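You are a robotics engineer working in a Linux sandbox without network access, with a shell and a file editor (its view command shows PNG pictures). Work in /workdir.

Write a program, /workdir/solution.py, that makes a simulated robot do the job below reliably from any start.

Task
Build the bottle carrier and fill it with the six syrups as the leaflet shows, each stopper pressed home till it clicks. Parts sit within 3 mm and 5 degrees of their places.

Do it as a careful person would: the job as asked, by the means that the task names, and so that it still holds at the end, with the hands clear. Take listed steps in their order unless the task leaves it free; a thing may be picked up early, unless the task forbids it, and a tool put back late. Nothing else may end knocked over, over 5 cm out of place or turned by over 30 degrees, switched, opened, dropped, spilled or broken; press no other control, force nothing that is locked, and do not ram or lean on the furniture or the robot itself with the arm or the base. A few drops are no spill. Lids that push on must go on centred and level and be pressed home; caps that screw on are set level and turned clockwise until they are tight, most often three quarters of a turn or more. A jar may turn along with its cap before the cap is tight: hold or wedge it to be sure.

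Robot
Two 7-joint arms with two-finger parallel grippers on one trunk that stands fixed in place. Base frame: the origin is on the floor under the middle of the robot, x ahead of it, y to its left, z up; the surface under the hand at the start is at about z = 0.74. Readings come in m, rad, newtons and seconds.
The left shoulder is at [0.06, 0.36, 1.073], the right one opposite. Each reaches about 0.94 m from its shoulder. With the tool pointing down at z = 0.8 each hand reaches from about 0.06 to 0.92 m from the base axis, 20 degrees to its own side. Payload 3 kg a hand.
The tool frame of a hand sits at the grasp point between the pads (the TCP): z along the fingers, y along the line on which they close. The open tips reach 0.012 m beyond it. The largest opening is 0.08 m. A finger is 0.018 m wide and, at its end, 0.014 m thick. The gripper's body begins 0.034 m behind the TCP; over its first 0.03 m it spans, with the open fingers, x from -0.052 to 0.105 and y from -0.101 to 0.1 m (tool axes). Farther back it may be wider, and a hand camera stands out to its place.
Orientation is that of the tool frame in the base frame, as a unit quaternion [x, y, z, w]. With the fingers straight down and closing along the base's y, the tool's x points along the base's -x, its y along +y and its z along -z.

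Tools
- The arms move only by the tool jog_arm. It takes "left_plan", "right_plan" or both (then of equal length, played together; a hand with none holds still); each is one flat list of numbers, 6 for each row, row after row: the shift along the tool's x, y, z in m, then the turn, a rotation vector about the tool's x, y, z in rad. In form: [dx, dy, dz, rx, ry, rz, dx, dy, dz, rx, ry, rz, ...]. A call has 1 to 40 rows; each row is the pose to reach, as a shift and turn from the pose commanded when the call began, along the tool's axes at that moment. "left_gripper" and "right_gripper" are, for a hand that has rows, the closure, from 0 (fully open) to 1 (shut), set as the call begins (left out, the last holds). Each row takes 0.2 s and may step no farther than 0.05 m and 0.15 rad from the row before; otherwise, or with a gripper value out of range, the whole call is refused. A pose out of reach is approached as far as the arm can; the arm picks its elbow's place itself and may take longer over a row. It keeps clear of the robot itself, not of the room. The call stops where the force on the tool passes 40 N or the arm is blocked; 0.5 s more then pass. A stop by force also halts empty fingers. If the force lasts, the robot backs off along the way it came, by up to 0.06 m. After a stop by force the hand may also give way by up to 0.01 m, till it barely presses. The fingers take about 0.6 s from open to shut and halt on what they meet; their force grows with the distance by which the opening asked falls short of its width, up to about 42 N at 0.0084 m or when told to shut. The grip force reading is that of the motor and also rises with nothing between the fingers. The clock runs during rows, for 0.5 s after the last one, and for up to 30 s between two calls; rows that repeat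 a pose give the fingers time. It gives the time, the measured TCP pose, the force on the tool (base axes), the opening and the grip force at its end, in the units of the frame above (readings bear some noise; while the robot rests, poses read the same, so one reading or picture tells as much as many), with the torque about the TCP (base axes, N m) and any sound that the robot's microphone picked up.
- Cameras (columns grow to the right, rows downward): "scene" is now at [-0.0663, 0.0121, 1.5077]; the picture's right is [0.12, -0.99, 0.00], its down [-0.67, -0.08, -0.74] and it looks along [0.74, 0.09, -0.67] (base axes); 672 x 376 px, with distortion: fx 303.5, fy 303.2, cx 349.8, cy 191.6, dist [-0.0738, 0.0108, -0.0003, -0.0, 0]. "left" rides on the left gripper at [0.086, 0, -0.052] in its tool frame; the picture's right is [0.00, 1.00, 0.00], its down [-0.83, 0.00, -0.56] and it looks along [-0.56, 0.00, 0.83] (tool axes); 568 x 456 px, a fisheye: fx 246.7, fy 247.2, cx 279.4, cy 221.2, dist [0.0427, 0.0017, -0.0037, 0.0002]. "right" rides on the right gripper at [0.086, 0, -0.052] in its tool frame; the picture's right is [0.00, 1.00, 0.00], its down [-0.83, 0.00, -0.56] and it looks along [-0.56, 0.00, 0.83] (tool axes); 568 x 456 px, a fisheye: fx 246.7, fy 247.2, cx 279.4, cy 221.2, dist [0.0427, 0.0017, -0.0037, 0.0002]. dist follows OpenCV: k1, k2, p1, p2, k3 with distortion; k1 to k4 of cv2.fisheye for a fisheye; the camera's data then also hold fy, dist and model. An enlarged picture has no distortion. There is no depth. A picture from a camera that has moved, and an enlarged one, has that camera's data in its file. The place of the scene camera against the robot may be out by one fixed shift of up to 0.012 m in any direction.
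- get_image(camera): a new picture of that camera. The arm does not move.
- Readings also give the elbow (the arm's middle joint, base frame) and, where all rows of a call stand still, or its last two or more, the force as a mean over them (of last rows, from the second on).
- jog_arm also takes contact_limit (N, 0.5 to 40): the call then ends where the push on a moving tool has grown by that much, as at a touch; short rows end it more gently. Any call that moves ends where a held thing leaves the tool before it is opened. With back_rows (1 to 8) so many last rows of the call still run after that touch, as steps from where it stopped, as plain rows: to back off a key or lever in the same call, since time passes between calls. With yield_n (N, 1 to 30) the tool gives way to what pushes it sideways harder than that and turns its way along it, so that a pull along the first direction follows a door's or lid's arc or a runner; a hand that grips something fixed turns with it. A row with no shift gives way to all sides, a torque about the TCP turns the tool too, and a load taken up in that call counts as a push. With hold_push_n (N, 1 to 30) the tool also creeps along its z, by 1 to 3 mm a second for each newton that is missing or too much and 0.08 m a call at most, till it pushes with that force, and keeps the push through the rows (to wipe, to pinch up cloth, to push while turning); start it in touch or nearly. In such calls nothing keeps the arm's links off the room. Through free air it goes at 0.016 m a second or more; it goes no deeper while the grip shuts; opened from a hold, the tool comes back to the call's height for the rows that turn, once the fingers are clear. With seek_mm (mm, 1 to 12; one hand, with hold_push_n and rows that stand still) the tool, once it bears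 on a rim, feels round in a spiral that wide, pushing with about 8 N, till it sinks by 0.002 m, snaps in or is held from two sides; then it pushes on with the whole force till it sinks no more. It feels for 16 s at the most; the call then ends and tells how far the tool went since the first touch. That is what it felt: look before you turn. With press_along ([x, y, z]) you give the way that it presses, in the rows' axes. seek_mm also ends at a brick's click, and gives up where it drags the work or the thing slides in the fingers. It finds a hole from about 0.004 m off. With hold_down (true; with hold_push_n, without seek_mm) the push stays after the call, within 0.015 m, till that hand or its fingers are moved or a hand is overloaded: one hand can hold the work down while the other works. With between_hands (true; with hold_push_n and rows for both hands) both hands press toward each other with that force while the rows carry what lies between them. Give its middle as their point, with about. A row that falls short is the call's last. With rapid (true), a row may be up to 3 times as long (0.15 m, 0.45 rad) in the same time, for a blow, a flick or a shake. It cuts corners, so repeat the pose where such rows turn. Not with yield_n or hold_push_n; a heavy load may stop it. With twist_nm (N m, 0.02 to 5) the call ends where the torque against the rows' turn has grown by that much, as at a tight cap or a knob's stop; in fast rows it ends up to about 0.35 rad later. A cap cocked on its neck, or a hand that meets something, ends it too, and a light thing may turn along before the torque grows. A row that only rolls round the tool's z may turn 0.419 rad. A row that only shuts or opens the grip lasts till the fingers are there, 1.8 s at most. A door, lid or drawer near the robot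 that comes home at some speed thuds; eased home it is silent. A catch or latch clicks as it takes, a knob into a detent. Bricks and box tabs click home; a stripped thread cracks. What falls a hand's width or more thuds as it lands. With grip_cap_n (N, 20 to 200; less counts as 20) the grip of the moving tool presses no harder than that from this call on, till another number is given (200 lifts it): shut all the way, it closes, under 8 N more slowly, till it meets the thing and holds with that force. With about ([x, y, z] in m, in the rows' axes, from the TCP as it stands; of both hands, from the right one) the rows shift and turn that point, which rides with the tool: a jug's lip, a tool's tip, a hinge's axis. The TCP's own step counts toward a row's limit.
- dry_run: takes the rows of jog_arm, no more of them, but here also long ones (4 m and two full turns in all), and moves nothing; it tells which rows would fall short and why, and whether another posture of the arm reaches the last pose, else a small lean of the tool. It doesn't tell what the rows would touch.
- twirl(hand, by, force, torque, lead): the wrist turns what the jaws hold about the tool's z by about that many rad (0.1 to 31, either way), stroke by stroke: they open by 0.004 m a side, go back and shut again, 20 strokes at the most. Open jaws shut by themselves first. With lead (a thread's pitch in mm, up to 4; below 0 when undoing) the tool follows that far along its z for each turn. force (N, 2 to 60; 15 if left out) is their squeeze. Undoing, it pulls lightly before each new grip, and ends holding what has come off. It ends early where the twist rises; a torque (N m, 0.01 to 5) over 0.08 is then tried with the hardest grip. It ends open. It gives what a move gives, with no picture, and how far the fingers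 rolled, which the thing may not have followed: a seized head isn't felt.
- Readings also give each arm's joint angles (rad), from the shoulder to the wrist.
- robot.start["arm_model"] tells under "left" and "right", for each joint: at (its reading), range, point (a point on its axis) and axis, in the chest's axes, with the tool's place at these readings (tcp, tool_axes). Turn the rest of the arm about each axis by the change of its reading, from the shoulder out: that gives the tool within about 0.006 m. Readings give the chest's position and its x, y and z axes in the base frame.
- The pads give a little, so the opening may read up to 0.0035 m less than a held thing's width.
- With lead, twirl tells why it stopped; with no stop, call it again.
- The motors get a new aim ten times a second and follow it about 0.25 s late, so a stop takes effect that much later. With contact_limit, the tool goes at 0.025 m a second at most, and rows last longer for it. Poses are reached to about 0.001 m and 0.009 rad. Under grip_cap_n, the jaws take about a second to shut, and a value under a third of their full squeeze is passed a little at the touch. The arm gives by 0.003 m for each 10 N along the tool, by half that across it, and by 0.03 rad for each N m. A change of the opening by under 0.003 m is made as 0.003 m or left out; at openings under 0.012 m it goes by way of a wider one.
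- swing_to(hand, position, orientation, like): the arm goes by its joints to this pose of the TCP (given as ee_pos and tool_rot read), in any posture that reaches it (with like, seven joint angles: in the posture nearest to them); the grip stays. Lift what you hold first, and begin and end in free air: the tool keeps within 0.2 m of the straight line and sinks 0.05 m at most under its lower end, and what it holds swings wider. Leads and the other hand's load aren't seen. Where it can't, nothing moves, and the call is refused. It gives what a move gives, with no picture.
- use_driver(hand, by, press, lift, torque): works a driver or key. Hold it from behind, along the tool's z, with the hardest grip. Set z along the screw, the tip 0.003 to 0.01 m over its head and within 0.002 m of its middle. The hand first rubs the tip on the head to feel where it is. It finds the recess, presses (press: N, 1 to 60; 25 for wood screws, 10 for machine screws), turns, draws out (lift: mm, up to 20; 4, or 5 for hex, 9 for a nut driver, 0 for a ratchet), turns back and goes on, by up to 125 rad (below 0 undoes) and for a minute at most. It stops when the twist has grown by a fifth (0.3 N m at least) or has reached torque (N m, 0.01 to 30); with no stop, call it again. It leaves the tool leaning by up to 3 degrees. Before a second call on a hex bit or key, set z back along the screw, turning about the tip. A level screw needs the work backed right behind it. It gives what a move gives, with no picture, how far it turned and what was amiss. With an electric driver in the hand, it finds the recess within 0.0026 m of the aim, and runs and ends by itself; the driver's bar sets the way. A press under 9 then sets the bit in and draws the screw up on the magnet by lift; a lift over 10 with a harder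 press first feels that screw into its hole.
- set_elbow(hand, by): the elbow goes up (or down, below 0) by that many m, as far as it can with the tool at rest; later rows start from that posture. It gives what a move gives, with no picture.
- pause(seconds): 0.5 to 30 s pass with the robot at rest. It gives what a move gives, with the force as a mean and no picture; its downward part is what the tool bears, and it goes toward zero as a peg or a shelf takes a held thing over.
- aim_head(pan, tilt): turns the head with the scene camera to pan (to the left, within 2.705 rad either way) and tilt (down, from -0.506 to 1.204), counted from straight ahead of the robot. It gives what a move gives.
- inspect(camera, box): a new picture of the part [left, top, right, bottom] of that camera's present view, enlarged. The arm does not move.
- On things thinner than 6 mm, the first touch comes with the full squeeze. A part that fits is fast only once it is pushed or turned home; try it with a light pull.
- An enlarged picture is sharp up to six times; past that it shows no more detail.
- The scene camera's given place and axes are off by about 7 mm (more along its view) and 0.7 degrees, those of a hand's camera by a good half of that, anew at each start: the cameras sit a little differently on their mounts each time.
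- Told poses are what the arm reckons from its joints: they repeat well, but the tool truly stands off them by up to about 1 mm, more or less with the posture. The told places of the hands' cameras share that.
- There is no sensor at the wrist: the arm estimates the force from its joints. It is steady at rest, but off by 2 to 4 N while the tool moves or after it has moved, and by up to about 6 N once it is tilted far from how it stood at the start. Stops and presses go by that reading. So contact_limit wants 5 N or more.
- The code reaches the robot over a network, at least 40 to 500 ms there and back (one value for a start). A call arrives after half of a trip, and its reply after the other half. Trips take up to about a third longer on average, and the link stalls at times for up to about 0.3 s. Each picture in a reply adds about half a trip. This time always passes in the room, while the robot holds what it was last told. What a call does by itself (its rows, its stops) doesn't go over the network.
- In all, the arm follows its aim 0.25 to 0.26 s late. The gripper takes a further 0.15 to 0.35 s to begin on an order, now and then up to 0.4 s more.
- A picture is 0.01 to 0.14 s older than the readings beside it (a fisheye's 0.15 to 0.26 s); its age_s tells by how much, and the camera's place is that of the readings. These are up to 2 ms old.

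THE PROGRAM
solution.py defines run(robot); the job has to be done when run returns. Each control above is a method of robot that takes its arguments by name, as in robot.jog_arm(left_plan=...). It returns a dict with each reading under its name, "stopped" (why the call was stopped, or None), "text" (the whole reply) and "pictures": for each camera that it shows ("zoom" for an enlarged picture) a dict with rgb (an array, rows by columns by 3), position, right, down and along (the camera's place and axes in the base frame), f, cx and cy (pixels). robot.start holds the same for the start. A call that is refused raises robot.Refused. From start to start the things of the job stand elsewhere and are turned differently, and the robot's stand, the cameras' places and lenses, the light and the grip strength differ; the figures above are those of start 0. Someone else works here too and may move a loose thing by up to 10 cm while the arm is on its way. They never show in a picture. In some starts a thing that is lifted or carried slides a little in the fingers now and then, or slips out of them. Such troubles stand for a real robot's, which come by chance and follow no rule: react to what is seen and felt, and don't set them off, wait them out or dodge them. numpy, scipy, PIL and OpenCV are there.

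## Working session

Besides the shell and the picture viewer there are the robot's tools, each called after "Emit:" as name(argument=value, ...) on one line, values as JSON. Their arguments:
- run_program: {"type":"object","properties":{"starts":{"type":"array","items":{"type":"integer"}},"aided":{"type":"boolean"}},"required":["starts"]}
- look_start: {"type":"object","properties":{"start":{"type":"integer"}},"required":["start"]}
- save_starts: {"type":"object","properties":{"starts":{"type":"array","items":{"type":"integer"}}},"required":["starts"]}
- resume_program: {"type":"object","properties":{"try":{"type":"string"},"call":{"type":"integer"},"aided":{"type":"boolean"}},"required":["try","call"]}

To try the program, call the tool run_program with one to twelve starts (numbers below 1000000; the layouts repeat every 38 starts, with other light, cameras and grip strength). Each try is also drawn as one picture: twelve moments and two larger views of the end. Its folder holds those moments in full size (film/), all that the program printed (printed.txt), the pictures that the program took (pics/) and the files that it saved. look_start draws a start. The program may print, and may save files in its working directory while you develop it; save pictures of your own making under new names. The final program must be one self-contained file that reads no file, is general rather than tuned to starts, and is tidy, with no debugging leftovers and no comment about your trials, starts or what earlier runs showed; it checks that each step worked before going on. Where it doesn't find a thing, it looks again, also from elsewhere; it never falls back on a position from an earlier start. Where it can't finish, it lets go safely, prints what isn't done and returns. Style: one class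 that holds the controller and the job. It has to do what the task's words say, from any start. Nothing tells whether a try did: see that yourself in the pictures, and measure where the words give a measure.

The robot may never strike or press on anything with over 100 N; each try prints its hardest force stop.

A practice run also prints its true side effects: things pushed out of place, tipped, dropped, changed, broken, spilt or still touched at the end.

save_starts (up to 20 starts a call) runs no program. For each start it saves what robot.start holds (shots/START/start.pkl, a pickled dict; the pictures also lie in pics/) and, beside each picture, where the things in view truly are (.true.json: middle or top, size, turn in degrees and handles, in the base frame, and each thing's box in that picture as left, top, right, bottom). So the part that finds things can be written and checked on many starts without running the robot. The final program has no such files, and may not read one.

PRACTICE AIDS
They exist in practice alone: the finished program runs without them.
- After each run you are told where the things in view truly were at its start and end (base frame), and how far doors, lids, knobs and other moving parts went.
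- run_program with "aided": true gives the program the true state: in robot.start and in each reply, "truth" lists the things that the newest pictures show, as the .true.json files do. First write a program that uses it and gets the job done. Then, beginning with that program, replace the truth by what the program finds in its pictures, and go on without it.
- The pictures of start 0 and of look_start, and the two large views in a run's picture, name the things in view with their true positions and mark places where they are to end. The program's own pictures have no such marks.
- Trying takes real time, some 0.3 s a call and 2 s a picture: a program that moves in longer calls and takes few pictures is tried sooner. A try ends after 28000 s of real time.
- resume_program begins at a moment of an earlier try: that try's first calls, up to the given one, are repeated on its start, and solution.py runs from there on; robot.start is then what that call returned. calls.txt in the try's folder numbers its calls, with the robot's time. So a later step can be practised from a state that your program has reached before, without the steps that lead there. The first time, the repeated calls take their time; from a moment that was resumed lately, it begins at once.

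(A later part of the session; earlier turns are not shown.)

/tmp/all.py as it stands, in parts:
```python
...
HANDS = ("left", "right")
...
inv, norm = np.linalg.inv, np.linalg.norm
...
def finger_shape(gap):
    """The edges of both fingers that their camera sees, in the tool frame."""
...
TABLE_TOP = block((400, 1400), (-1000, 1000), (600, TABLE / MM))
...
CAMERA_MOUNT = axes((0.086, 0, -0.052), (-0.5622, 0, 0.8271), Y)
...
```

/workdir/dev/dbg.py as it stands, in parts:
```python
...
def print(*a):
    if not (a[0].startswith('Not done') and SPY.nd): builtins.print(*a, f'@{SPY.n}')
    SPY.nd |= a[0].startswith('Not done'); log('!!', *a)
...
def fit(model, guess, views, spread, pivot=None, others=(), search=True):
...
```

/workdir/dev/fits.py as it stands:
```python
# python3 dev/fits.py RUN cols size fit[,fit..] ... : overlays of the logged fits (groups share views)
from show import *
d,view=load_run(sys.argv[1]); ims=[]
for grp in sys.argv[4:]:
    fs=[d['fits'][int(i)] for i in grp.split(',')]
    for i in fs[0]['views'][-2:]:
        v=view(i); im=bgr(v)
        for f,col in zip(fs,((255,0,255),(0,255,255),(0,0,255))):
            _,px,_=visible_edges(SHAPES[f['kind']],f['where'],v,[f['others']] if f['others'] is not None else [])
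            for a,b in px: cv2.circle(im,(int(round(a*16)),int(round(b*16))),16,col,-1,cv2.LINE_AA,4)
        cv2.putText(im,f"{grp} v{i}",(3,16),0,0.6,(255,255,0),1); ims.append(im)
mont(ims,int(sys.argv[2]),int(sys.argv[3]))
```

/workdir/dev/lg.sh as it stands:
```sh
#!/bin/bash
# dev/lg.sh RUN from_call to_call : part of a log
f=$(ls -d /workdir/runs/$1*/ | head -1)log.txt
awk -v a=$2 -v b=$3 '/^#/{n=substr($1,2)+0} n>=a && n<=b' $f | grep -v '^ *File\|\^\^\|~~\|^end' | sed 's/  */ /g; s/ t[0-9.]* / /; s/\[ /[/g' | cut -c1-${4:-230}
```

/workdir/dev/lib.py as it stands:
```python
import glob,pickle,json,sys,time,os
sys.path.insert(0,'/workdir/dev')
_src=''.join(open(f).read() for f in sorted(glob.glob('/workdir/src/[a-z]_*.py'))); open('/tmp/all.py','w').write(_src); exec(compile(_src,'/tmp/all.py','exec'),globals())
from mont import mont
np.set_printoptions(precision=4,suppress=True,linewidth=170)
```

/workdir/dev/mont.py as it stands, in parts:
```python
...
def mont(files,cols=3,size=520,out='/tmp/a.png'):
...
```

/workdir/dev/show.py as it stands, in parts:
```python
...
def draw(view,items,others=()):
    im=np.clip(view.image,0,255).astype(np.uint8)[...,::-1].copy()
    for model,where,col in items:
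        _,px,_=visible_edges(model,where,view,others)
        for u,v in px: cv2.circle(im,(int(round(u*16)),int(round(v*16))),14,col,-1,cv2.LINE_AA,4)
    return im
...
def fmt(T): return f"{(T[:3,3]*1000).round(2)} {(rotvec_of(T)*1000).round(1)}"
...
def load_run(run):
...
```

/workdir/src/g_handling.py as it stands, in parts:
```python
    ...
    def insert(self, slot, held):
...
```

Emit:
run_program(starts=[1,2,4,5,6,7], aided=true)

```text
start 1: the program ran to its end; ended at 1384 s after 678 calls; force stops 0; side effects: none; picture: runs/021_start1/film.png
truly, at the start (base frame, m): carrier crate middle [0.711, 0.013, 0.77], turned 17.0 degrees; handle post middle [0.768, -0.329, 0.762], turned 2.0 degrees; locking peg middle [0.607, -0.319, 0.761], turned -88.0 degrees; short divider middle [0.655, -0.19, 0.78], turned 2.0 degrees; handle post middle [0.812, -0.418, 0.762], turned -6.0 degrees; locking peg middle [0.61, -0.404, 0.761], turned -88.0 degrees; short divider middle [0.811, -0.185, 0.78], turned 2.0 degrees; long divider middle [0.764, -0.226, 0.78], turned 2.0 degrees; handle rod middle [0.766, -0.267, 0.764], turned 2.0 degrees; raspberry syrup bottle middle [0.62, 0.405, 0.826], turned -90.0 degrees; raspberry syrup bottle middle [0.8, 0.405, 0.826], turned -90.0 degrees; quince syrup bottle middle [0.71, 0.405, 0.826], turned -90.0 degrees; quince syrup bottle middle [0.71, 0.31, 0.826], turned -90.0 degrees; mint syrup bottle middle [0.8, 0.31, 0.826], turned -90.0 degrees; mint syrup bottle middle [0.62, 0.31, 0.826], turned -90.0 degrees; cork stopper middle [0.615, 0.235, 0.758], turned -90.0 degrees
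truly, at the end (base frame, m): carrier crate middle [0.643, 0.0, 0.77], turned 90.0 degrees; handle post middle [0.644, -0.104, 0.868], turned -88.0 degrees; locking peg middle [0.644, -0.123, 0.778], turned -90.0 degrees; short divider middle [0.643, 0.032, 0.784], turned 0.0 degrees; handle post middle [0.643, 0.103, 0.868], turned 88.0 degrees; locking peg middle [0.643, 0.122, 0.778], turned 90.0 degrees; short divider middle [0.644, -0.032, 0.784], turned 0.0 degrees; long divider middle [0.643, 0.0, 0.784], turned 90.0 degrees; handle rod middle [0.644, 0.0, 0.965], turned 90.0 degrees; raspberry syrup bottle middle [0.675, 0.064, 0.83], turned -113.0 degrees; raspberry syrup bottle middle [0.611, 0.064, 0.83], turned -90.0 degrees; quince syrup bottle middle [0.612, 0.0, 0.83], turned 179.0 degrees; quince syrup bottle middle [0.676, 0.0, 0.83], turned -113.0 degrees; mint syrup bottle middle [0.611, -0.064, 0.83], turned -90.0 degrees; mint syrup bottle middle [0.675, -0.064, 0.83], turned -112.0 degrees; cork stopper middle [0.611, -0.064, 0.913], turned -90.0 degrees

start 2: the program ran to its end; ended at 1138 s after 672 calls; force stops 0; side effects: none; picture: runs/021_start2/film.png
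truly, at the start (base frame, m): carrier crate middle [0.712, 0.157, 0.77], turned -158.0 degrees; handle post middle [0.768, -0.198, 0.762], turned 3.0 degrees; locking peg middle [0.608, -0.19, 0.761], turned -87.0 degrees; short divider middle [0.654, -0.06, 0.78], turned 3.0 degrees; handle post middle [0.779, -0.327, 0.758], turned -19.0 degrees; locking peg middle [0.612, -0.275, 0.761], turned -87.0 degrees; short divider middle [0.81, -0.052, 0.78], turned 3.0 degrees; long divider middle [0.763, -0.095, 0.78], turned 3.0 degrees; handle rod middle [0.765, -0.135, 0.764], turned 3.0 degrees; raspberry syrup bottle middle [0.623, 0.54, 0.826], turned -93.0 degrees; raspberry syrup bottle middle [0.803, 0.531, 0.826], turned -93.0 degrees; quince syrup bottle middle [0.713, 0.535, 0.826], turned -93.0 degrees; quince syrup bottle middle [0.709, 0.44, 0.826], turned -93.0 degrees; mint syrup bottle middle [0.799, 0.436, 0.826], turned -93.0 degrees; mint syrup bottle middle [0.619, 0.445, 0.826], turned -93.0 degrees; cork stopper middle [0.611, 0.37, 0.758], turned -93.0 degrees
truly, at the end (base frame, m): carrier crate middle [0.644, 0.129, 0.77], turned 90.0 degrees; handle post middle [0.644, 0.026, 0.868], turned -90.0 degrees; locking peg middle [0.644, 0.007, 0.778], turned -90.0 degrees; short divider middle [0.644, 0.162, 0.784], turned 0.0 degrees; handle post middle [0.644, 0.233, 0.868], turned 90.0 degrees; locking peg middle [0.644, 0.252, 0.778], turned 90.0 degrees; short divider middle [0.643, 0.097, 0.784], turned 1.0 degrees; long divider middle [0.644, 0.13, 0.784], turned 90.0 degrees; handle rod middle [0.644, 0.128, 0.965], turned 90.0 degrees; raspberry syrup bottle middle [0.676, 0.194, 0.83], turned -138.0 degrees; raspberry syrup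 bottle middle [0.612, 0.193, 0.83], turned -160.0 degrees; quince syrup bottle middle [0.676, 0.129, 0.83], turned -115.0 degrees; quince syrup bottle middle [0.613, 0.129, 0.83], turned -138.0 degrees; mint syrup bottle middle [0.612, 0.064, 0.83], turned -114.0 degrees; mint syrup bottle middle [0.674, 0.065, 0.83], turned -71.0 degrees; cork stopper middle [0.674, 0.065, 0.913], turned -138.0 degrees

start 4: the program ran to its end; ended at 1113 s after 682 calls; force stops 0; side effects: none; picture: runs/021_start4/film.png
truly, at the start (base frame, m): carrier crate middle [0.725, 0.04, 0.77], turned -163.0 degrees; handle post middle [0.762, -0.281, 0.762], turned 4.0 degrees; locking peg middle [0.601, -0.276, 0.761], turned -86.0 degrees; short divider middle [0.645, -0.145, 0.78], turned 4.0 degrees; handle post middle [0.835, -0.394, 0.761], turned 23.0 degrees; locking peg middle [0.607, -0.361, 0.761], turned -86.0 degrees; short divider middle [0.801, -0.135, 0.78], turned 4.0 degrees; long divider middle [0.755, -0.178, 0.78], turned 4.0 degrees; handle rod middle [0.758, -0.219, 0.764], turned 4.0 degrees; raspberry syrup bottle middle [0.62, 0.455, 0.826], turned -90.0 degrees; raspberry syrup bottle middle [0.8, 0.455, 0.826], turned -90.0 degrees; quince syrup bottle middle [0.71, 0.455, 0.826], turned -90.0 degrees; quince syrup bottle middle [0.71, 0.36, 0.826], turned -90.0 degrees; mint syrup bottle middle [0.8, 0.36, 0.826], turned -90.0 degrees; mint syrup bottle middle [0.62, 0.36, 0.826], turned -90.0 degrees; cork stopper middle [0.615, 0.285, 0.758], turned -90.0 degrees
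truly, at the end (base frame, m): carrier crate middle [0.64, 0.053, 0.77], turned 90.0 degrees; handle post middle [0.639, -0.051, 0.868], turned 88.0 degrees; locking peg middle [0.641, 0.175, 0.778], turned 89.0 degrees; short divider middle [0.64, 0.085, 0.784], turned 0.0 degrees; handle post middle [0.641, 0.156, 0.868], turned -90.0 degrees; locking peg middle [0.639, -0.07, 0.778], turned -90.0 degrees; short divider middle [0.639, 0.021, 0.784], turned 0.0 degrees; long divider middle [0.64, 0.053, 0.784], turned 90.0 degrees; handle rod middle [0.641, 0.053, 0.965], turned 90.0 degrees; raspberry syrup bottle middle [0.673, 0.116, 0.83], turned -180.0 degrees; raspberry syrup bottle middle [0.608, 0.117, 0.83], turned -90.0 degrees; quince syrup bottle middle [0.608, 0.053, 0.83], turned -158.0 degrees; quince syrup bottle middle [0.672, 0.052, 0.83], turned -135.0 degrees; mint syrup bottle middle [0.608, -0.011, 0.83], turned -135.0 degrees; mint syrup bottle middle [0.672, -0.012, 0.83], turned -135.0 degrees; cork stopper middle [0.672, -0.012, 0.913], turned -113.0 degrees

start 5: the program ran to its end; ended at 668 s after 379 calls; force stops 0; side effects: none; picture: runs/021_start5/film.png
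truly, at the start (base frame, m): carrier crate middle [0.752, 0.062, 0.77], turned 16.0 degrees; handle post middle [0.77, -0.23, 0.762], turned 0.0 degrees; locking peg middle [0.61, -0.215, 0.761], turned -90.0 degrees; short divider middle [0.662, -0.087, 0.78], turned 0.0 degrees; handle post middle [0.777, -0.343, 0.761], turned -4.0 degrees; locking peg middle [0.61, -0.3, 0.761], turned -90.0 degrees; short divider middle [0.818, -0.087, 0.78], turned 0.0 degrees; long divider middle [0.77, -0.127, 0.78], turned 0.0 degrees; handle rod middle [0.77, -0.168, 0.764], turned 0.0 degrees; raspberry syrup bottle middle [0.614, 0.519, 0.826], turned -89.0 degrees; raspberry syrup bottle middle [0.794, 0.521, 0.826], turned -89.0 degrees; quince syrup bottle middle [0.704, 0.52, 0.826], turned -89.0 degrees; quince syrup bottle middle [0.705, 0.425, 0.826], turned -89.0 degrees; mint syrup bottle middle [0.795, 0.426, 0.826], turned -89.0 degrees; mint syrup bottle middle [0.615, 0.424, 0.826], turned -89.0 degrees; cork stopper middle [0.611, 0.349, 0.758], turned -89.0 degrees
truly, at the end (base frame, m): carrier crate middle [0.64, 0.113, 0.77], turned -91.0 degrees; handle post middle [0.77, -0.23, 0.762], turned 0.0 degrees; locking peg middle [0.61, -0.215, 0.761], turned -90.0 degrees; short divider middle [0.662, -0.087, 0.78], turned 0.0 degrees; handle post middle [0.777, -0.343, 0.761], turned -4.0 degrees; locking peg middle [0.61, -0.3, 0.761], turned -90.0 degrees; short divider middle [0.64, 0.145, 0.784], turned -1.0 degrees; long divider middle [0.64, 0.113, 0.784], turned 89.0 degrees; handle rod middle [0.77, -0.168, 0.764], turned 0.0 degrees; raspberry syrup bottle middle [0.614, 0.519, 0.826], turned -89.0 degrees; raspberry syrup bottle middle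 [0.794, 0.521, 0.826], turned -89.0 degrees; quince syrup bottle middle [0.704, 0.52, 0.826], turned -89.0 degrees; quince syrup bottle middle [0.705, 0.425, 0.826], turned -89.0 degrees; mint syrup bottle middle [0.795, 0.426, 0.826], turned -89.0 degrees; mint syrup bottle middle [0.615, 0.424, 0.826], turned -89.0 degrees; cork stopper middle [0.611, 0.349, 0.758], turned -89.0 degrees
Trouble: the long divider is not where it was. @67
Trouble: no long divider can be reached. @104
Trouble: no long divider can be reached. @141
Trouble: no long divider can be reached. @178
Trouble: no short divider can be reached. @281
Trouble: no short divider can be reached. @311
Trouble: no short divider can be reached. @342
Trouble: no short divider can be reached. @374
Not done: the short divider is not fitted. @378

start 6: the program ran to its end; ended at 969 s after 619 calls; force stops 0; side effects: carrier post is still touched; picture: runs/021_start6/film.png
truly, at the start (base frame, m): carrier crate middle [0.763, 0.066, 0.77], turned -148.0 degrees; handle post middle [0.817, -0.271, 0.762], turned -3.0 degrees; locking peg middle [0.658, -0.247, 0.761], turned -93.0 degrees; short divider middle [0.718, -0.122, 0.78], turned -3.0 degrees; handle post middle [0.865, -0.401, 0.758], turned -7.0 degrees; locking peg middle [0.653, -0.331, 0.761], turned -93.0 degrees; short divider middle [0.873, -0.131, 0.78], turned -3.0 degrees; long divider middle [0.823, -0.168, 0.78], turned -3.0 degrees; handle rod middle [0.821, -0.209, 0.764], turned -3.0 degrees; raspberry syrup bottle middle [0.662, 0.457, 0.826], turned -92.0 degrees; raspberry syrup bottle middle [0.842, 0.452, 0.826], turned -92.0 degrees; quince syrup bottle middle [0.752, 0.454, 0.826], turned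 -92.0 degrees; quince syrup bottle middle [0.749, 0.36, 0.826], turned -92.0 degrees; mint syrup bottle middle [0.839, 0.357, 0.826], turned -92.0 degrees; mint syrup bottle middle [0.659, 0.362, 0.826], turned -92.0 degrees; cork stopper middle [0.651, 0.288, 0.758], turned -92.0 degrees
truly, at the end (base frame, m): carrier crate middle [0.684, 0.055, 0.77], turned -89.0 degrees; handle post middle [0.685, -0.049, 0.868], turned -100.0 degrees; locking peg middle [0.658, -0.247, 0.761], turned -93.0 degrees; short divider middle [0.684, 0.086, 0.784], turned 0.0 degrees; handle post middle [0.683, 0.159, 0.934], turned -10.0 degrees; locking peg middle [0.653, -0.332, 0.761], turned -93.0 degrees; short divider middle [0.685, 0.022, 0.784], turned 0.0 degrees; long divider middle [0.685, 0.055, 0.784], turned 90.0 degrees; handle rod middle [0.821, -0.209, 0.764], turned -3.0 degrees; raspberry syrup bottle middle [0.716, 0.119, 0.83], turned -114.0 degrees; raspberry syrup bottle middle [0.652, 0.119, 0.83], turned -160.0 degrees; quince syrup bottle middle [0.716, 0.055, 0.83], turned -138.0 degrees; quince syrup bottle middle [0.653, 0.054, 0.83], turned -92.0 degrees; mint syrup bottle middle [0.653, -0.01, 0.83], turned -77.0 degrees; mint syrup bottle middle [0.716, -0.008, 0.83], turned -137.0 degrees; cork stopper middle [0.653, -0.01, 0.913], turned -137.0 degrees
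Trouble: the post does not go in. @618
Trouble: there is no room to put the post down. @618
Trouble: there is no room to put the post down. @618
Trouble: there is no room to put the post down. @618
Trouble: there is no room to put the post down. @618
Trouble: there is no room to put the post down. @618
Trouble: there is no room to put the post down. @618
Trouble: there is no room to put the post down. @618
Not done: the post is not fitted. @618

start 7: the program ran to its end; ended at 1238 s after 723 calls; force stops 0; side effects: none; picture: runs/021_start7/film.png
truly, at the start (base frame, m): carrier crate middle [0.794, 0.064, 0.77], turned 19.0 degrees; handle post middle [0.81, -0.274, 0.762], turned -3.0 degrees; locking peg middle [0.651, -0.25, 0.761], turned -93.0 degrees; short divider middle [0.71, -0.125, 0.78], turned -3.0 degrees; handle post middle [0.805, -0.354, 0.762], turned -3.0 degrees; locking peg middle [0.646, -0.334, 0.761], turned -93.0 degrees; short divider middle [0.866, -0.134, 0.78], turned -3.0 degrees; long divider middle [0.816, -0.171, 0.78], turned -3.0 degrees; handle rod middle [0.813, -0.212, 0.764], turned -3.0 degrees; raspberry syrup bottle middle [0.67, 0.455, 0.826], turned -90.0 degrees; raspberry syrup bottle middle [0.85, 0.455, 0.826], turned -90.0 degrees; quince syrup bottle middle [0.76, 0.455, 0.826], turned -90.0 degrees; quince syrup bottle middle [0.76, 0.36, 0.826], turned -90.0 degrees; mint syrup bottle middle [0.841, 0.367, 0.826], turned 149.0 degrees; mint syrup bottle middle [0.67, 0.36, 0.826], turned -90.0 degrees; cork stopper middle [0.665, 0.285, 0.758], turned -90.0 degrees
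truly, at the end (base frame, m): carrier crate middle [0.691, 0.051, 0.77], turned 91.0 degrees; handle post middle [0.69, 0.154, 0.868], turned 90.0 degrees; locking peg middle [0.69, 0.174, 0.778], turned 90.0 degrees; short divider middle [0.691, 0.084, 0.784], turned 1.0 degrees; handle post middle [0.692, -0.052, 0.868], turned -89.0 degrees; locking peg middle [0.692, -0.071, 0.777], turned -89.0 degrees; short divider middle [0.691, 0.02, 0.784], turned 2.0 degrees; long divider middle [0.691, 0.051, 0.784], turned 90.0 degrees; handle rod middle [0.691, 0.052, 0.965], turned 91.0 degrees; raspberry syrup bottle middle [0.722, 0.116, 0.83], turned -179.0 degrees; raspberry syrup bottle middle [0.659, 0.115, 0.83], turned -179.0 degrees; quince syrup bottle middle [0.658, 0.052, 0.83], turned -157.0 degrees; quince syrup bottle middle [0.723, 0.052, 0.83], turned -134.0 degrees; mint syrup bottle middle [0.659, -0.013, 0.83], turned 173.0 degrees; mint syrup bottle middle [0.723, -0.012, 0.83], turned -90.0 degrees; cork stopper middle [0.723, -0.012, 0.913], turned -112.0 degrees
```

```bash
cd /workdir; python3 dev/sm.py 21
```

```text
021_start1 | lo@57 | sh@89 t | sh@120 | bo@151 | bo@180 | bo@205 t | bo@229 | bo@255 | bo@280 | st@304 | st@326 t | st@348 | st@370 | st@393 | st@415 | po@437 H H | po@500 H h[0.89,0.3,0,-1.9,1,-56,-1] | pe@546 H | pe@596 | ro@621 e[0.2,-0.1,11.7,-1,-2,-0] P e[0.2,-0.1,1.8,-1,-1,-0] P 
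    TRUE po1.0 pe1.4 sh0.0 po0.8 pe0.0 sh1.0 lo0.0 ro1.4 bo2.5[-0.2 -0.  -2.5] bo2.5[-0.2  0.  -2.5] bo2.7[-0.  -1.  -2.5] bo2.7[ 0.  -1.  -2.5] bo2.5[ 0.2  0.  -2.5] bo2.5[ 0.2 -0.  -2.5]
021_start2 | lo@55 | sh@85 t | sh@116 | bo@147 t | bo@175 t | bo@200 | bo@225 | bo@251 t | bo@276 t | st@302 t | st@326 | st@349 t | st@371 t t | st@392 t | st@414 t e[-1.7,-0.2,-0.8,-1,22,0] | po@437 H H | po@497 H h[0.84,3.2,-0.1,1.5,1,5,-0] h[0.96,3.1,1,-0.8,-1,-4,-0] | pe@542 H | pe@590 h[0.74,2.1,0.1,2.8,3,-95,9] t e[-0.4,0.2,2.4,0,21,-0] P | ro@620 e[0.2,-0.1,9.1,-0,-0,-0] P 
    TRUE po0.8 pe0.0 sh1.0 po0.2 pe1.0 sh1.0 lo1.0 ro1.4 bo2.6[ 0.8 -0.  -2.5] bo2.5[-0.2  0.  -2.5] bo2.5[ 0.  -0.  -2.5] bo2.7[ 0.  -1.  -2.5] bo2.6[-0.8  0.  -2.5] bo3.2[ 0.2  2.  -2.5]
021_start4 | lo@56 | sh@87 | sh@119 t | bo@149 | bo@178 | bo@203 | bo@227 | bo@252 t | bo@278 | st@303 t | st@325 t | st@348 | st@370 | st@393 t | st@415 | po@439 H H | po@502 H | pe@548 H | pe@597 | ro@621 e[0.3,-0.1,14.1,-1,-2,-0] P P 
    TRUE po1.0 pe1.0 sh0.0 po1.3 pe1.4 sh1.0 lo0.0 ro1.4 bo2.9[-1.2 -1.  -2.5] bo2.5[-0.2  0.  -2.5] bo2.5[-0.   0.  -2.5] bo2.7[-1.  -0.  -2.5] bo2.5[ 0.2  0.  -2.5] bo2.6[-0.8 -0.  -2.5]
021_start5 | lo@61 <<the long divider is not where it was.>> | lo@104 <<no long divider can be reached.>> | lo@141 <<no long divider can be reached.>> | lo@178 <<no long divider can be reached.>> | lo@215 t S | sh@250 | sh@281 <<no short divider can be reached.>> | sh@311 <<no short divider can be reached.>> | sh@342 <<no short divider can be reached.>> | sh@374 <<no short divider can be reached.>> 
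    TRUE po293.0[-236.9 -136.  -106. ] pe208.6[-206.5   24.3  -17. ] sh169.6[-167.6  -25.5   -4. ] po393.4[-349.7 -144.9 -107. ] pe292.8[-291.5   22.8  -17. ] sh0.6 lo0.0 ro369.7[-278.7 -134.9 -202. ] bo341.3[341.3   1.1  -6.5] bo365.0[ 346.4 -114.9   -6.5] bo408.9[408.1 -24.9  -6.5] bo314.4[313.1 -27.5  -6.5] bo397.7[ 379.9 -117.5   -6.5] bo374.8[374.7  -1.6  -6.5]
021_start6 | lo@56 t S | sh@94 | sh@125 h[0.86,-0.6,-0.1,4,2,1,2] | bo@156 | bo@185 t | bo@209 | bo@234 | bo@259 | bo@284 | st@308 | st@331 t | st@354 | st@377 t | st@400 h[0.52,-0.6,-0.1,-1.1,-10,14,-3] | st@425 e[2,-0.3,-3,7,7,-0] | po@448 H h[0.96,4.7,-0.7,-2.6,4,-2,-7] H | po@509 H h[0.51,0.1,0.6,0.4,-5,16,-1] h[0.42,-0.6,0.1,-3.2,0,12,1] h[0.43,0.7,-0.3,-0,2,-2,-3] t h[0.46,-0,0.1,-0,-1,-7,-5] h[0.41,9.5,-0.5,-3.1,2,-3,-6] t h[0.45,-0.8,0.1,0.2,-4,-9,-0] t h[0.44,-1.1,-0,0.4,-1,-2,1] t h[0.49,0.3,0,0.1,7,-0,1] t t h[0.53,-0.3,-0.3,0.5,11,6,14] h[0.46,-4.4,-0.2,1.9,5,-1,-3] t t t t <<the post does not go in.>> DOWN <<there is no room to put the post down.>> DOWN <<there is no room to put the post down.>> DOWN <<there is no room to put the post down.>> DOWN <<there is no room to put the post down.>> DOWN <<there is no room to put the post down.>> DOWN <<there is no room to put the post down.>> DOWN <<there is no room to put the post down.>> DOWN 
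    TRUE po0.8 pe183.0[-179.5   31.3  -17. ] sh1.1 po66.0[ 0.2 -0.8 66. ] pe267.6[-264.4   37.7  -17. ] sh1.1 lo1.0 ro359.5[-266.4 -132.4 -202. ] bo2.8[-0.8 -1.1 -2.5] bo2.8[ 0.3 -1.1 -2.5] bo2.6[-0.6  0.  -2.5] bo2.7[-0.5 -1.  -2.5] bo2.5[-0.2  0.1 -2.5] bo2.8[ 0.7  1.1 -2.5]
021_start7 | lo@56 | sh@88 | sh@119 | bo@151 | bo@189 t | bo@213 | bo@238 | bo@263 | bo@290 t | st@314 | st@337 | st@360 | st@382 t | st@406 | st@432 e[2,-1.2,-3.4,-15,-17,-0] | po@458 H H | po@520 H | pe@567 H t S e[0.8,-0.1,0.7,8,-58,0] | pe@617 | ro@642 t t e[-0,0,13.9,-2,-2,-0] P e[-0,0.1,2.6,-1,-2,-0] P 
    TRUE po1.1 pe1.5 sh1.1 po1.1 pe1.5 sh1.1 lo0.0 ro1.4 bo2.5[ 0.2 -0.1 -2.5] bo2.8[ 0.3 -1.1 -2.5] bo3.1[ 1.6  1.  -2.5] bo2.5[ 0.4 -0.  -2.5] bo2.8[ 0.8  1.1 -2.5] bo2.8[ 0.7  1.1 -2.5]
```

```bash
cd /workdir && dev/lg.sh 021_start5 55 68 200; grep -A0 '^ *crate\[' runs/021_start5/log.txt | sed 's/bottl.*//; s/  */ /g' | cut -c1-330
```

```text
#55 l n5 [0.735 0.1251 0.7858] F[0.1 0.2 -1.7] g7.9/43.1 {'g': 1.0}
#56 l n5 [0.7348 0.1251 0.8057] F[1.4 0.6 -5.5] g7.9/43.4 
#57 l n21 [0.708 0.1128 0.8052] F[1.2 0.0 -5.9] g7.9/43.1 
#58 l n11 [0.707 0.1124 0.7862] F[-1.1 -0.6 -3.8] g7.9/43.4 {'cl': 8}
#59 l n5 [0.7071 0.1124 0.7862] F[-0.4 0.5 1.1] g18.2/0.1 {'g': 0.78}
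#60 l n6 [0.7069 0.1126 0.8459] F[0.6 0.3 -1.2] g18.2/0.0 
 fit2 crate 0.92 d[-0.1 -0.7 0.3][-1. -0. 0.]
== fill @61 long divider
== pick @61 right long divider cost 0.57 slope 78 [0. 0. 59.6] [0.77 -0.12 0.8 -0. -0.21 -0. ] stretch 0.630
#62 l n16 [0.5191 0.4807 1.0996] F[-0.6 0.9 -1.4] g18.2/0.1 
#63 l n2 [0.5197 0.4801 1.0996] F[0.7 0.0 -0.4] g18.2/0.1 
#64 r n13 [0.7717 -0.1197 0.854] F[1.1 -0.8 0.7] g26.1/0.1 {'g': 0.68}
#65 r n2 [0.7712 -0.1172 0.854] F[1.4 -1.8 0.6] g26.1/0.1 
#66 r n2 [0.7719 -0.1173 0.8541] F[1.3 -0.1 0.1] g26.1/0.0 
 fit5 long divider 0.44 d[-2.3 -11.1 0.8][16. 16. 2.] FAR
!! Trouble: the long divider is not where it was.
#68 r n6 [0.7719 -0.1185 1.0801] F[1.1 -2.2 -1.3] g26.1/0.1 
== survey @68
 crate[751 64 771]0.60 tray[735 421 752]0.58 tray[ 739 -196 752]0.44 long [ 772 -119 780]0.51 short[820 -82 781]0.54 short[664 -80 780]0.52 post[ 772 -223 773]0.70 post[ 779 -336 774]0.65 rod[ 774 -161 768]0.55 
--
 crate[641 113 770]0.60 tray[735 421 752]0.58 tray[ 739 -196 752]0.44 short[820 -82 783]0.54 post[ 772 -224 773]0.70 post[ 779 -336 773]0.65 rod[ 772 -161 775]0.55 
--
 crate[641 113 770]0.60 tray[735 421 752]0.58 tray[ 739 -196 752]0.44 short[820 -81 792]0.54 post[ 772 -223 773]0.70 post[ 779 -336 772]0.65 rod[ 772 -161 775]0.55 
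--
 crate[641 113 770]0.60 tray[735 421 752]0.58 tray[ 739 -196 752]0.44 short[820 -80 791]0.54 post[ 772 -223 774]0.70 post[ 779 -336 773]0.65 rod[ 772 -161 775]0.55 
--
 crate[641 113 770]0.60 tray[735 421 752]0.58 tray[ 739 -196 752]0.44 short[820 -81 792]0.54 post[ 772 -223 775]0.70 post[ 778 -339 765]0.65 rod[ 771 -161 776]0.55 
--
 crate[639 113 770]0.60 tray[735 421 752]0.58 tray[ 739 -196 752]0.44 short[640 145 784]0.54 post[ 770 -230 762]0.70 post[ 777 -343 762]0.65 rod[ 770 -168 764]0.55 
--
 crate[639 113 770]0.60 tray[735 421 752]0.58 tray[ 739 -196 752]0.44 short[639 145 784]0.54 post[ 769 -230 762]0.70 post[ 777 -343 761]0.65 rod[ 769 -168 764]0.55 
--
 crate[639 113 770]0.60 tray[735 421 752]0.58 tray[ 739 -196 752]0.44 short[639 145 784]0.54 post[ 769 -230 762]0.70 post[ 776 -343 762]0.65 rod[ 769 -168 764]0.55 
```

```bash
cd /workdir && dev/lg.sh 021_start6 509 575 150 | grep -v 'set_elbow'
```

```text
#510 r n12 [0.7494 -0.2318 0.9975] F[-1.2 1.5 -1.5] g69.6/0.1 {'g': 0.12}
#512 r n12 [0.8241 -0.3969 0.9977] F[-1.9 0.1 -1.1] g69.6/0.1 {'g': 0.12}
#513 r n6 [0.8245 -0.3978 0.8173] F[-0.4 -1.6 -1.6] g69.6/0.0 
 fit254 post 0.86 d[1. -0.9 -0.5][-20. -4. 0.]
#515 r n1 [0.8253 -0.3981 0.7973] F[0.1 0.6 -0.1] g59.7/0.1 {'g': 0.25}
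#516 r n9 [0.8249 -0.398 0.7671] F[-1.4 -0.4 0.3] g59.7/0.1 {'cl': 8}
#517 r n5 [0.8249 -0.3981 0.7671] F[-1.5 -0.5 0.1] g50.1/33.4 {'g': 1.0}
#518 r n5 [0.8251 -0.3979 0.7879] F[-0.3 -0.8 -3.6] g50.1/32.9 
== hand_over @518 right 
#519 r n15 [0.7491 -0.282 0.8886] F[-0.9 -1.3 -1.1] g50.1/32.7 
#521 r n14 [0.6737 -0.1653 0.9609] F[-1.5 1.0 -1.5] g50.1/33.1 
#523 r n2 [0.6727 -0.1648 0.9599] F[-0.9 0.8 0.0] g50.1/32.5 
 fit256 post in hand 0.51 d[0.1 0.6 0.4][-5. 16. -1.]
#525 l n14 [0.5921 0.223 1.0886] F[-0.4 0.0 -0.2] g70.5/0.1 {'g': 0.12}
#526 l n15 [0.6713 -0.0564 1.0745] F[-1.6 -0.1 -0.2] g70.5/0.1 {'g': 0.12}
#528 l n2 [0.672 -0.055 1.075] F[-1.3 -0.6 -1.8] g70.5/0.1 
 fit257 post in hand 0.68 d[1.3 -1.1 -0.8][-14. -16. 6.]
#530 l n1 [0.6741 -0.0921 1.0736] F[-1.9 -0.5 -0.7] g70.5/0.1 
#531 l n8 [0.6729 -0.1189 1.0748] F[-1.5 1.0 -1.6] g70.5/0.0 {'cl': 8}
#532 l n5 [0.6728 -0.119 1.0749] F[-1.9 0.9 -1.4] g50.1/32.9 {'g': 1.0}
#533 r n5 [0.6725 -0.1645 0.9599] F[-0.4 -0.1 0.6] g69.9/0.2 {'g': 0.12}
#534 r n5 [0.6731 -0.225 0.9648] F[-0.5 2.4 -0.4] g69.9/0.0 
#535 r n14 [0.6004 -0.3461 1.0283] F[0.2 0.5 0.0] g69.9/0.1 
#536 r n2 [0.6002 -0.3457 1.0903] F[-1.4 -0.2 -2.7] g69.9/0.0 
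#537 r swing_to 0.000 -> swivel 49 [0.6003, -0.346, 1.0903] q[-1.599, 0.796, 1.635, 2.082, -0.014, 1.082, -0.773] 
#538 r n15 [0.5201 -0.4801 1.0991] F[-0.5 -0.4 -1.7] g69.9/0.1 
#540 r n2 [0.5194 -0.4797 1.1002] F[0.2 -0.1 -1.9] g69.9/0.0 
== insert @540 post 
#541 l n15 [0.6823 0.1634 1.2049] F[-0.1 -1.1 -1.5] g50.1/33.6 
#543 l n8 [0.6812 0.1648 1.0243] F[-1.5 -0.7 0.1] g50.1/32.9 
#544 l n2 [0.6813 0.1637 1.0254] F[-1.8 -0.5 -0.4] g50.1/33.3 
 fit258 crate 0.80 d[2. -0.6 1. ][0. 0. -2.]
 fit260 post in hand 0.42 d[-0.6 0.1 -3.2][0. 12. 1.]
#547 l n6 [0.6833 0.1591 1.0088] F[-0.5 0.8 -0.6] g50.1/32.6 {'cl': 7}
 fit261 crate 0.79 d[-0.1 -0.2 0.8][0. 0. 1.]
 fit263 post in hand 0.43 d[0.7 -0.3 -0. ][2. -2. -3.]
#550 l n1 [0.6851 0.1582 1.009] F[-1.4 -0.3 -1.9] g50.1/33.0 
#551 l n30 [0.6852 0.1573 1.0041] F[-0.3 0.6 0.1] g50.1/32.7 {'cl': 7} stopped in row 8 (left hand): TOUCH
 fit264 crate 0.82 d[0.4 0.1 0.9][0. 0. 1.]
 fit266 post in hand 0.46 d[-0. 0.1 -0. ][-1. -7. -5.]
#554 l n5 [0.6849 0.1574 1.0164] F[-0.6 1.2 -1.6] g50.1/32.8 
 fit267 crate 0.91 d[-0.4 0.2 1.1][0. 0. -1.]
 fit269 post in hand 0.41 d[9.5 -0.5 -3.1][2. -3. -6.]
#557 l n6 [0.6838 0.1576 1.0036] F[-1.5 -0.7 1.2] g50.1/32.5 {'cl': 7} stopped in row 5 (left hand): TOUCH
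#558 l n2 [0.6838 0.1585 1.0076] F[-1.2 0.2 -0.5] g50.1/32.9 
 fit270 crate 0.87 d[0.2 -0.4 0.9][1. 0. -0.]
 fit272 post in hand 0.45 d[-0.8 0.1 0.2][-4. -9. -0.]
#561 l n3 [0.6841 0.1579 1.0036] F[-0.2 0.0 0.7] g50.1/33.1 {'cl': 7} stopped in row 3 (left hand): TOUCH
#562 l n2 [0.6842 0.1579 1.0076] F[-1.9 0.2 -1.6] g50.1/33.1 
 fit273 crate 0.84 d[0. 0.2 0.9][-0. 0. -0.]
 fit275 post in hand 0.44 d[-1.1 -0. 0.4][-1. -2. 1.]
#565 l n3 [0.6845 0.1583 1.0036] F[0.3 -0.4 0.0] g50.1/32.9 {'cl': 7} stopped in row 3 (left hand): TOUCH
#566 l n2 [0.6843 0.1585 1.008] F[-1.8 -0.2 -2.1] g50.1/32.9 
 fit276 crate 0.84 d[-0.2 -0. 1.1][1. 0. -0.]
 fit278 post in hand 0.49 d[0.3 0. 0.1][7. -0. 1.]
#569 l n3 [0.6849 0.1576 1.0037] F[-1.1 0.5 0.4] g50.1/32.4 {'cl': 7} stopped in row 3 (left hand): TOUCH
#570 l n2 [0.6847 0.1576 1.0077] F[0.0 -0.6 -2.4] g50.1/32.8 
#571 l n31 [0.6851 0.1576 1.0037] F[-2.4 -0.5 0.7] g50.1/33.0 {'cl': 7} stopped in row 3 (left hand): TOUCH
 fit279 crate 0.89 d[0.2 0.3 0.8][1. 0. 0.]
 fit281 post in hand 0.53 d[-0.3 -0.3 0.5][11. 6. 14.]
#574 l n3 [0.6848 0.1577 1.0083] F[-1.5 0.4 -2.1] g50.1/33.0 
 fit282 crate 0.87 d[0.1 -0.4 0.7][1. 0. 2.]
 fit284 post in hand 0.46 d[-4.4 -0.2 1.9][5. -1. -3.]
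```

```bash
cd /workdir && python3 dev/fits.py 021_start6 3 420 254 256 257 261,263 269
```

```text
(no output)
```

View /tmp/a.png

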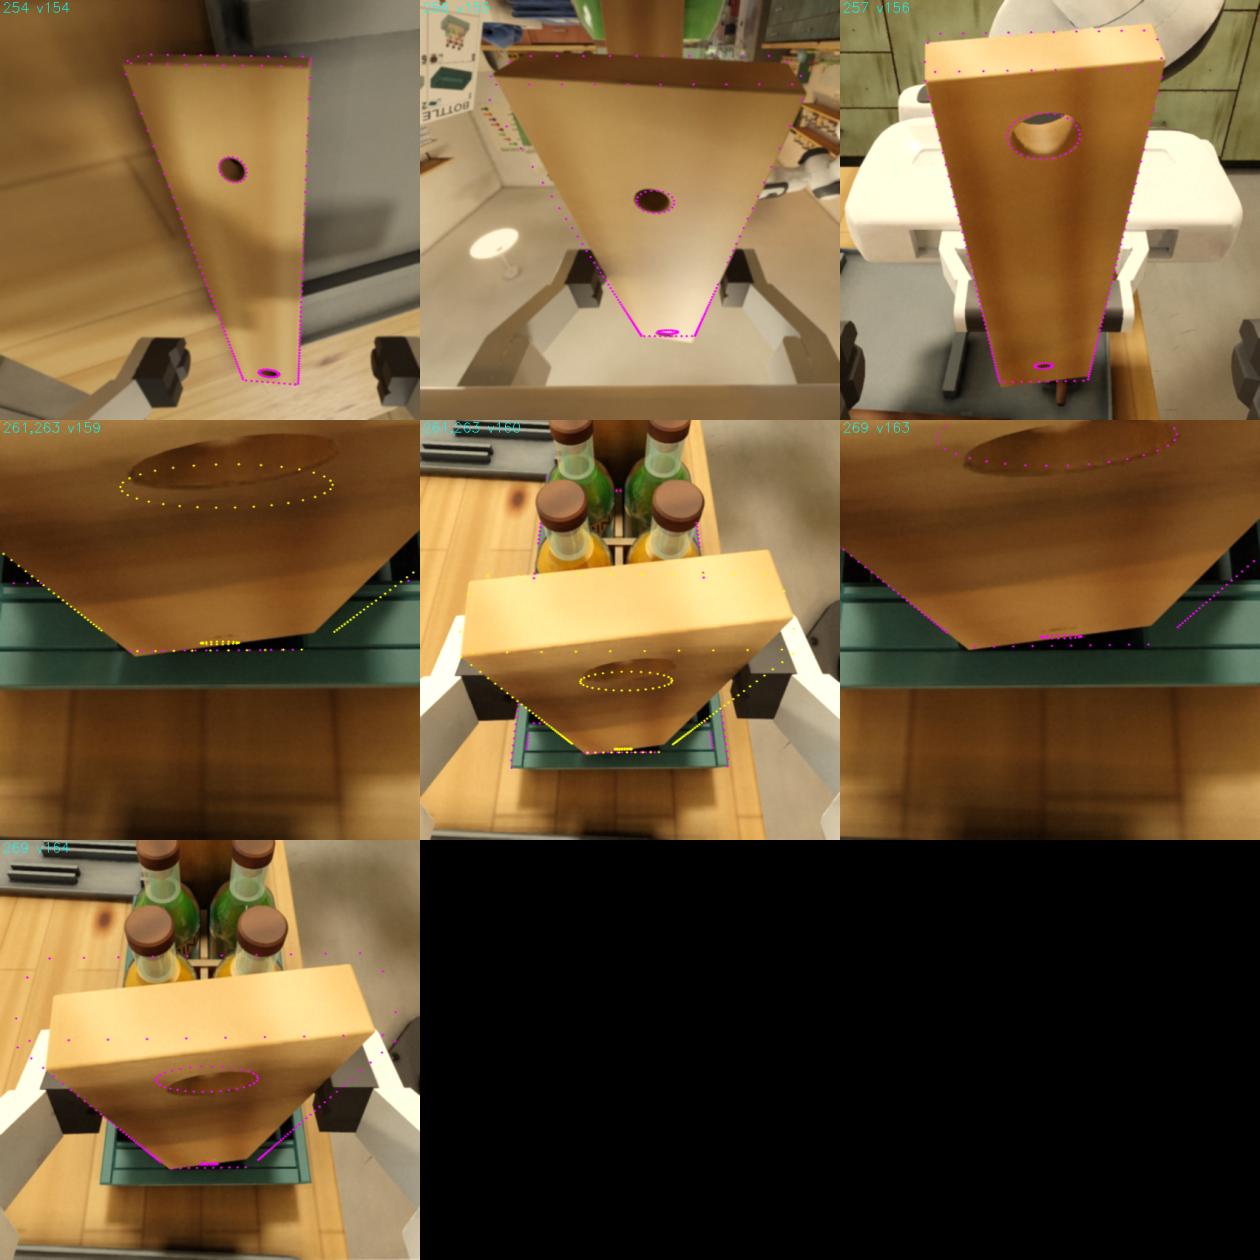

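```bash
cd /workdir && cat > dev/cal5.py <<'E'
from show import *
# calibration views of a run: share and mount offset of each attempt
def attempts(run):
    d,view=load_run(run); R=d['reads']; out=[]
    for i in range(len(d['views'])-1):
        a,b=d['views'][i],d['views'][i+1]
        if b['call']==a['call']+1 and np.allclose(a['camera'],b['camera']) and a['picture']['f']>900 and b['picture']['f']>900 and a['camera'][2,3]>1.05:
            tool=a['camera']@inv(CAMERA_MOUNT); r=[r for r in R if r['n']<a['call']]
            hand='left' if i==0 else 'right' if i==2 else min(HANDS,key=lambda h:norm(r[-1][h+'_ee_pos']-tool[:3,3]))
            if r and norm(r[-1][hand+'_ee_pos']-tool[:3,3])>1e-4: continue
            gap=r[-1][hand+'_finger_gap'] if r else 0.0801
            vs=[view(i),view(i+1)]
            for v in vs: v.hands=TABLE_TOP
            out.append((i,hand,tool,gap,vs))
    return out
if __name__=='__main__':
  ims=[]
  for i,hand,tool,gap,vs in attempts(sys.argv[1]):
    seen,share=fit(finger_shape(gap),tool,vs,[0.004]*3+[0.007]*3,vs[0].camera)
    print(i,hand,f'{gap:.4f} {share:.2f}',fmt(inv(CAMERA_MOUNT)@inv(seen)@vs[0].camera),[round(v.least,1) for v in vs])
    if hand=='right' and len(ims)<6: ims+=[draw(v,[(finger_shape(gap),seen,(255,0,255))]) for v in vs]
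  mont(ims,3,400)
E
python3 dev/cal5.py 021_start5
```

```text
Traceback (most recent call last):
  File "/workdir/dev/cal5.py", line 22, in <module>
    mont(ims,3,400)
    ~~~~^^^^^^^^^^^
  File "/workdir/dev/mont.py", line 11, in mont
    cv2.imwrite(out,np.vstack([np.hstack(ims[i:i+cols]) for i in range(0,len(ims),cols)]))
                    ~~~~~~~~~^^^^^^^^^^^^^^^^^^^^^^^^^^^^^^^^^^^^^^^^^^^^^^^^^^^^^^^^^^^^
ValueError: need at least one array to concatenate
```

```bash
cd /workdir && cat > /tmp/t.py <<'E'
import sys; sys.path.insert(0,'/workdir/dev')
from show import *
d,view=load_run('021_start5')
for i,v in enumerate(d['views'][:22]): print(i,v['call'],round(v['picture']['f']),v['camera'][:3,3])
E
python3 /tmp/t.py
```

```text
0 1 565 [0.3775 0.2982 1.1543]
1 2 564 [0.3775 0.2982 1.1543]
2 3 565 [ 0.4992 -0.118   1.131 ]
3 4 564 [ 0.4992 -0.118   1.131 ]
4 15 360 [0.7352 0.1501 1.1661]
5 19 360 [0.7352 0.3493 1.1662]
6 23 360 [0.7351 0.5504 1.1653]
7 32 565 [0.7393 0.04   1.1734]
8 33 564 [0.7393 0.04   1.1734]
9 34 366 [0.7393 0.04   1.1734]
10 37 565 [ 0.7394 -0.1799  1.1735]
11 38 564 [ 0.7394 -0.1799  1.1735]
12 39 366 [ 0.7394 -0.1799  1.1735]
13 42 565 [ 0.739  -0.3995  1.1735]
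14 43 564 [ 0.739  -0.3995  1.1735]
15 44 368 [ 0.739  -0.3995  1.1735]
16 52 175 [0.6551 0.1053 0.8818]
17 61 183 [0.707  0.1931 0.8915]
18 67 351 [ 0.6769 -0.1174  0.8868]
19 75 359 [0.7349 0.1504 1.1659]
20 78 360 [0.7355 0.3503 1.1662]
21 82 359 [0.7348 0.5502 1.1663]
```

```bash
cd /workdir && sed -i 's/>900/>540/g' dev/cal5.py && python3 dev/cal5.py 021_start5
```

```text
0 left 0.0801 0.96 [0.01 0.81 8.35] [4.4 3.1 1. ] [np.float32(3.5), np.float32(3.3)]
2 right 0.0801 0.28 [ 1.32 -8.36  1.05] [0.1 1.8 8.7] [np.float32(2.8), np.float32(2.5)]
7 right 0.0799 0.08 [ 8.1  -1.85 12.29] [ 1.4  0.4 -9.9] [2.2, 2.2]
10 right 0.0799 0.06 [ 8.45 -1.97 11.86] [ 2.7  0.2 -7. ] [2.2, 2.2]
13 right 0.0799 0.07 [ 8.56 -1.94 12.57] [ 2.   0.8 -7.4] [np.float32(2.3), 2.2]
22 right 0.0799 0.09 [ 8.64 -2.02 12.84] [ 1.1  1.9 -4.9] [np.float32(2.4), np.float32(2.4)]
25 right 0.0799 0.07 [ 8.33 -1.7  12.15] [ 2.5 -0.1 -8.4] [np.float32(2.5), np.float32(2.3)]
28 right 0.0799 0.40 [ 7.51 -2.14 12.46] [ 0.8  1.3 -7.7] [np.float32(2.5), np.float32(2.3)]
34 right 0.0799 0.09 [ 8.38 -2.05 12.2 ] [  1.6  -0.9 -10.1] [np.float32(2.4), np.float32(2.4)]
37 right 0.0799 0.08 [ 8.46 -2.24 11.18] [ 1.3  1.5 -4.9] [np.float32(2.5), np.float32(2.3)]
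40 right 0.0799 0.05 [ 8.18 -1.84 12.33] [ 1.6  0.8 -8.9] [np.float32(2.5), np.float32(2.2)]
46 right 0.0799 0.09 [ 8.88 -1.71 12.54] [ 2.9  4.5 -0.6] [np.float32(2.5), np.float32(2.5)]
49 right 0.0799 0.09 [ 8.31 -1.69 12.37] [ 3.5  1.7 -7.1] [np.float32(2.6), np.float32(2.4)]
52 right 0.0799 0.06 [ 8.97 -1.83 12.81] [ 2.7  2.2 -3.6] [np.float32(2.6), np.float32(2.3)]
58 right 0.0799 0.07 [ 8.94 -1.94 12.18] [ 1.6  3.  -3.3] [np.float32(2.3), np.float32(2.4)]
61 right 0.0799 0.24 [ 7.38 -2.11 12.98] [ -3.7   2.9 -12.7] [np.float32(2.4), np.float32(2.3)]
64 right 0.0799 0.86 [ 7.32 -2.05 11.17] [-3.9  1.1 -6.6] [np.float32(2.4), np.float32(2.2)]
```

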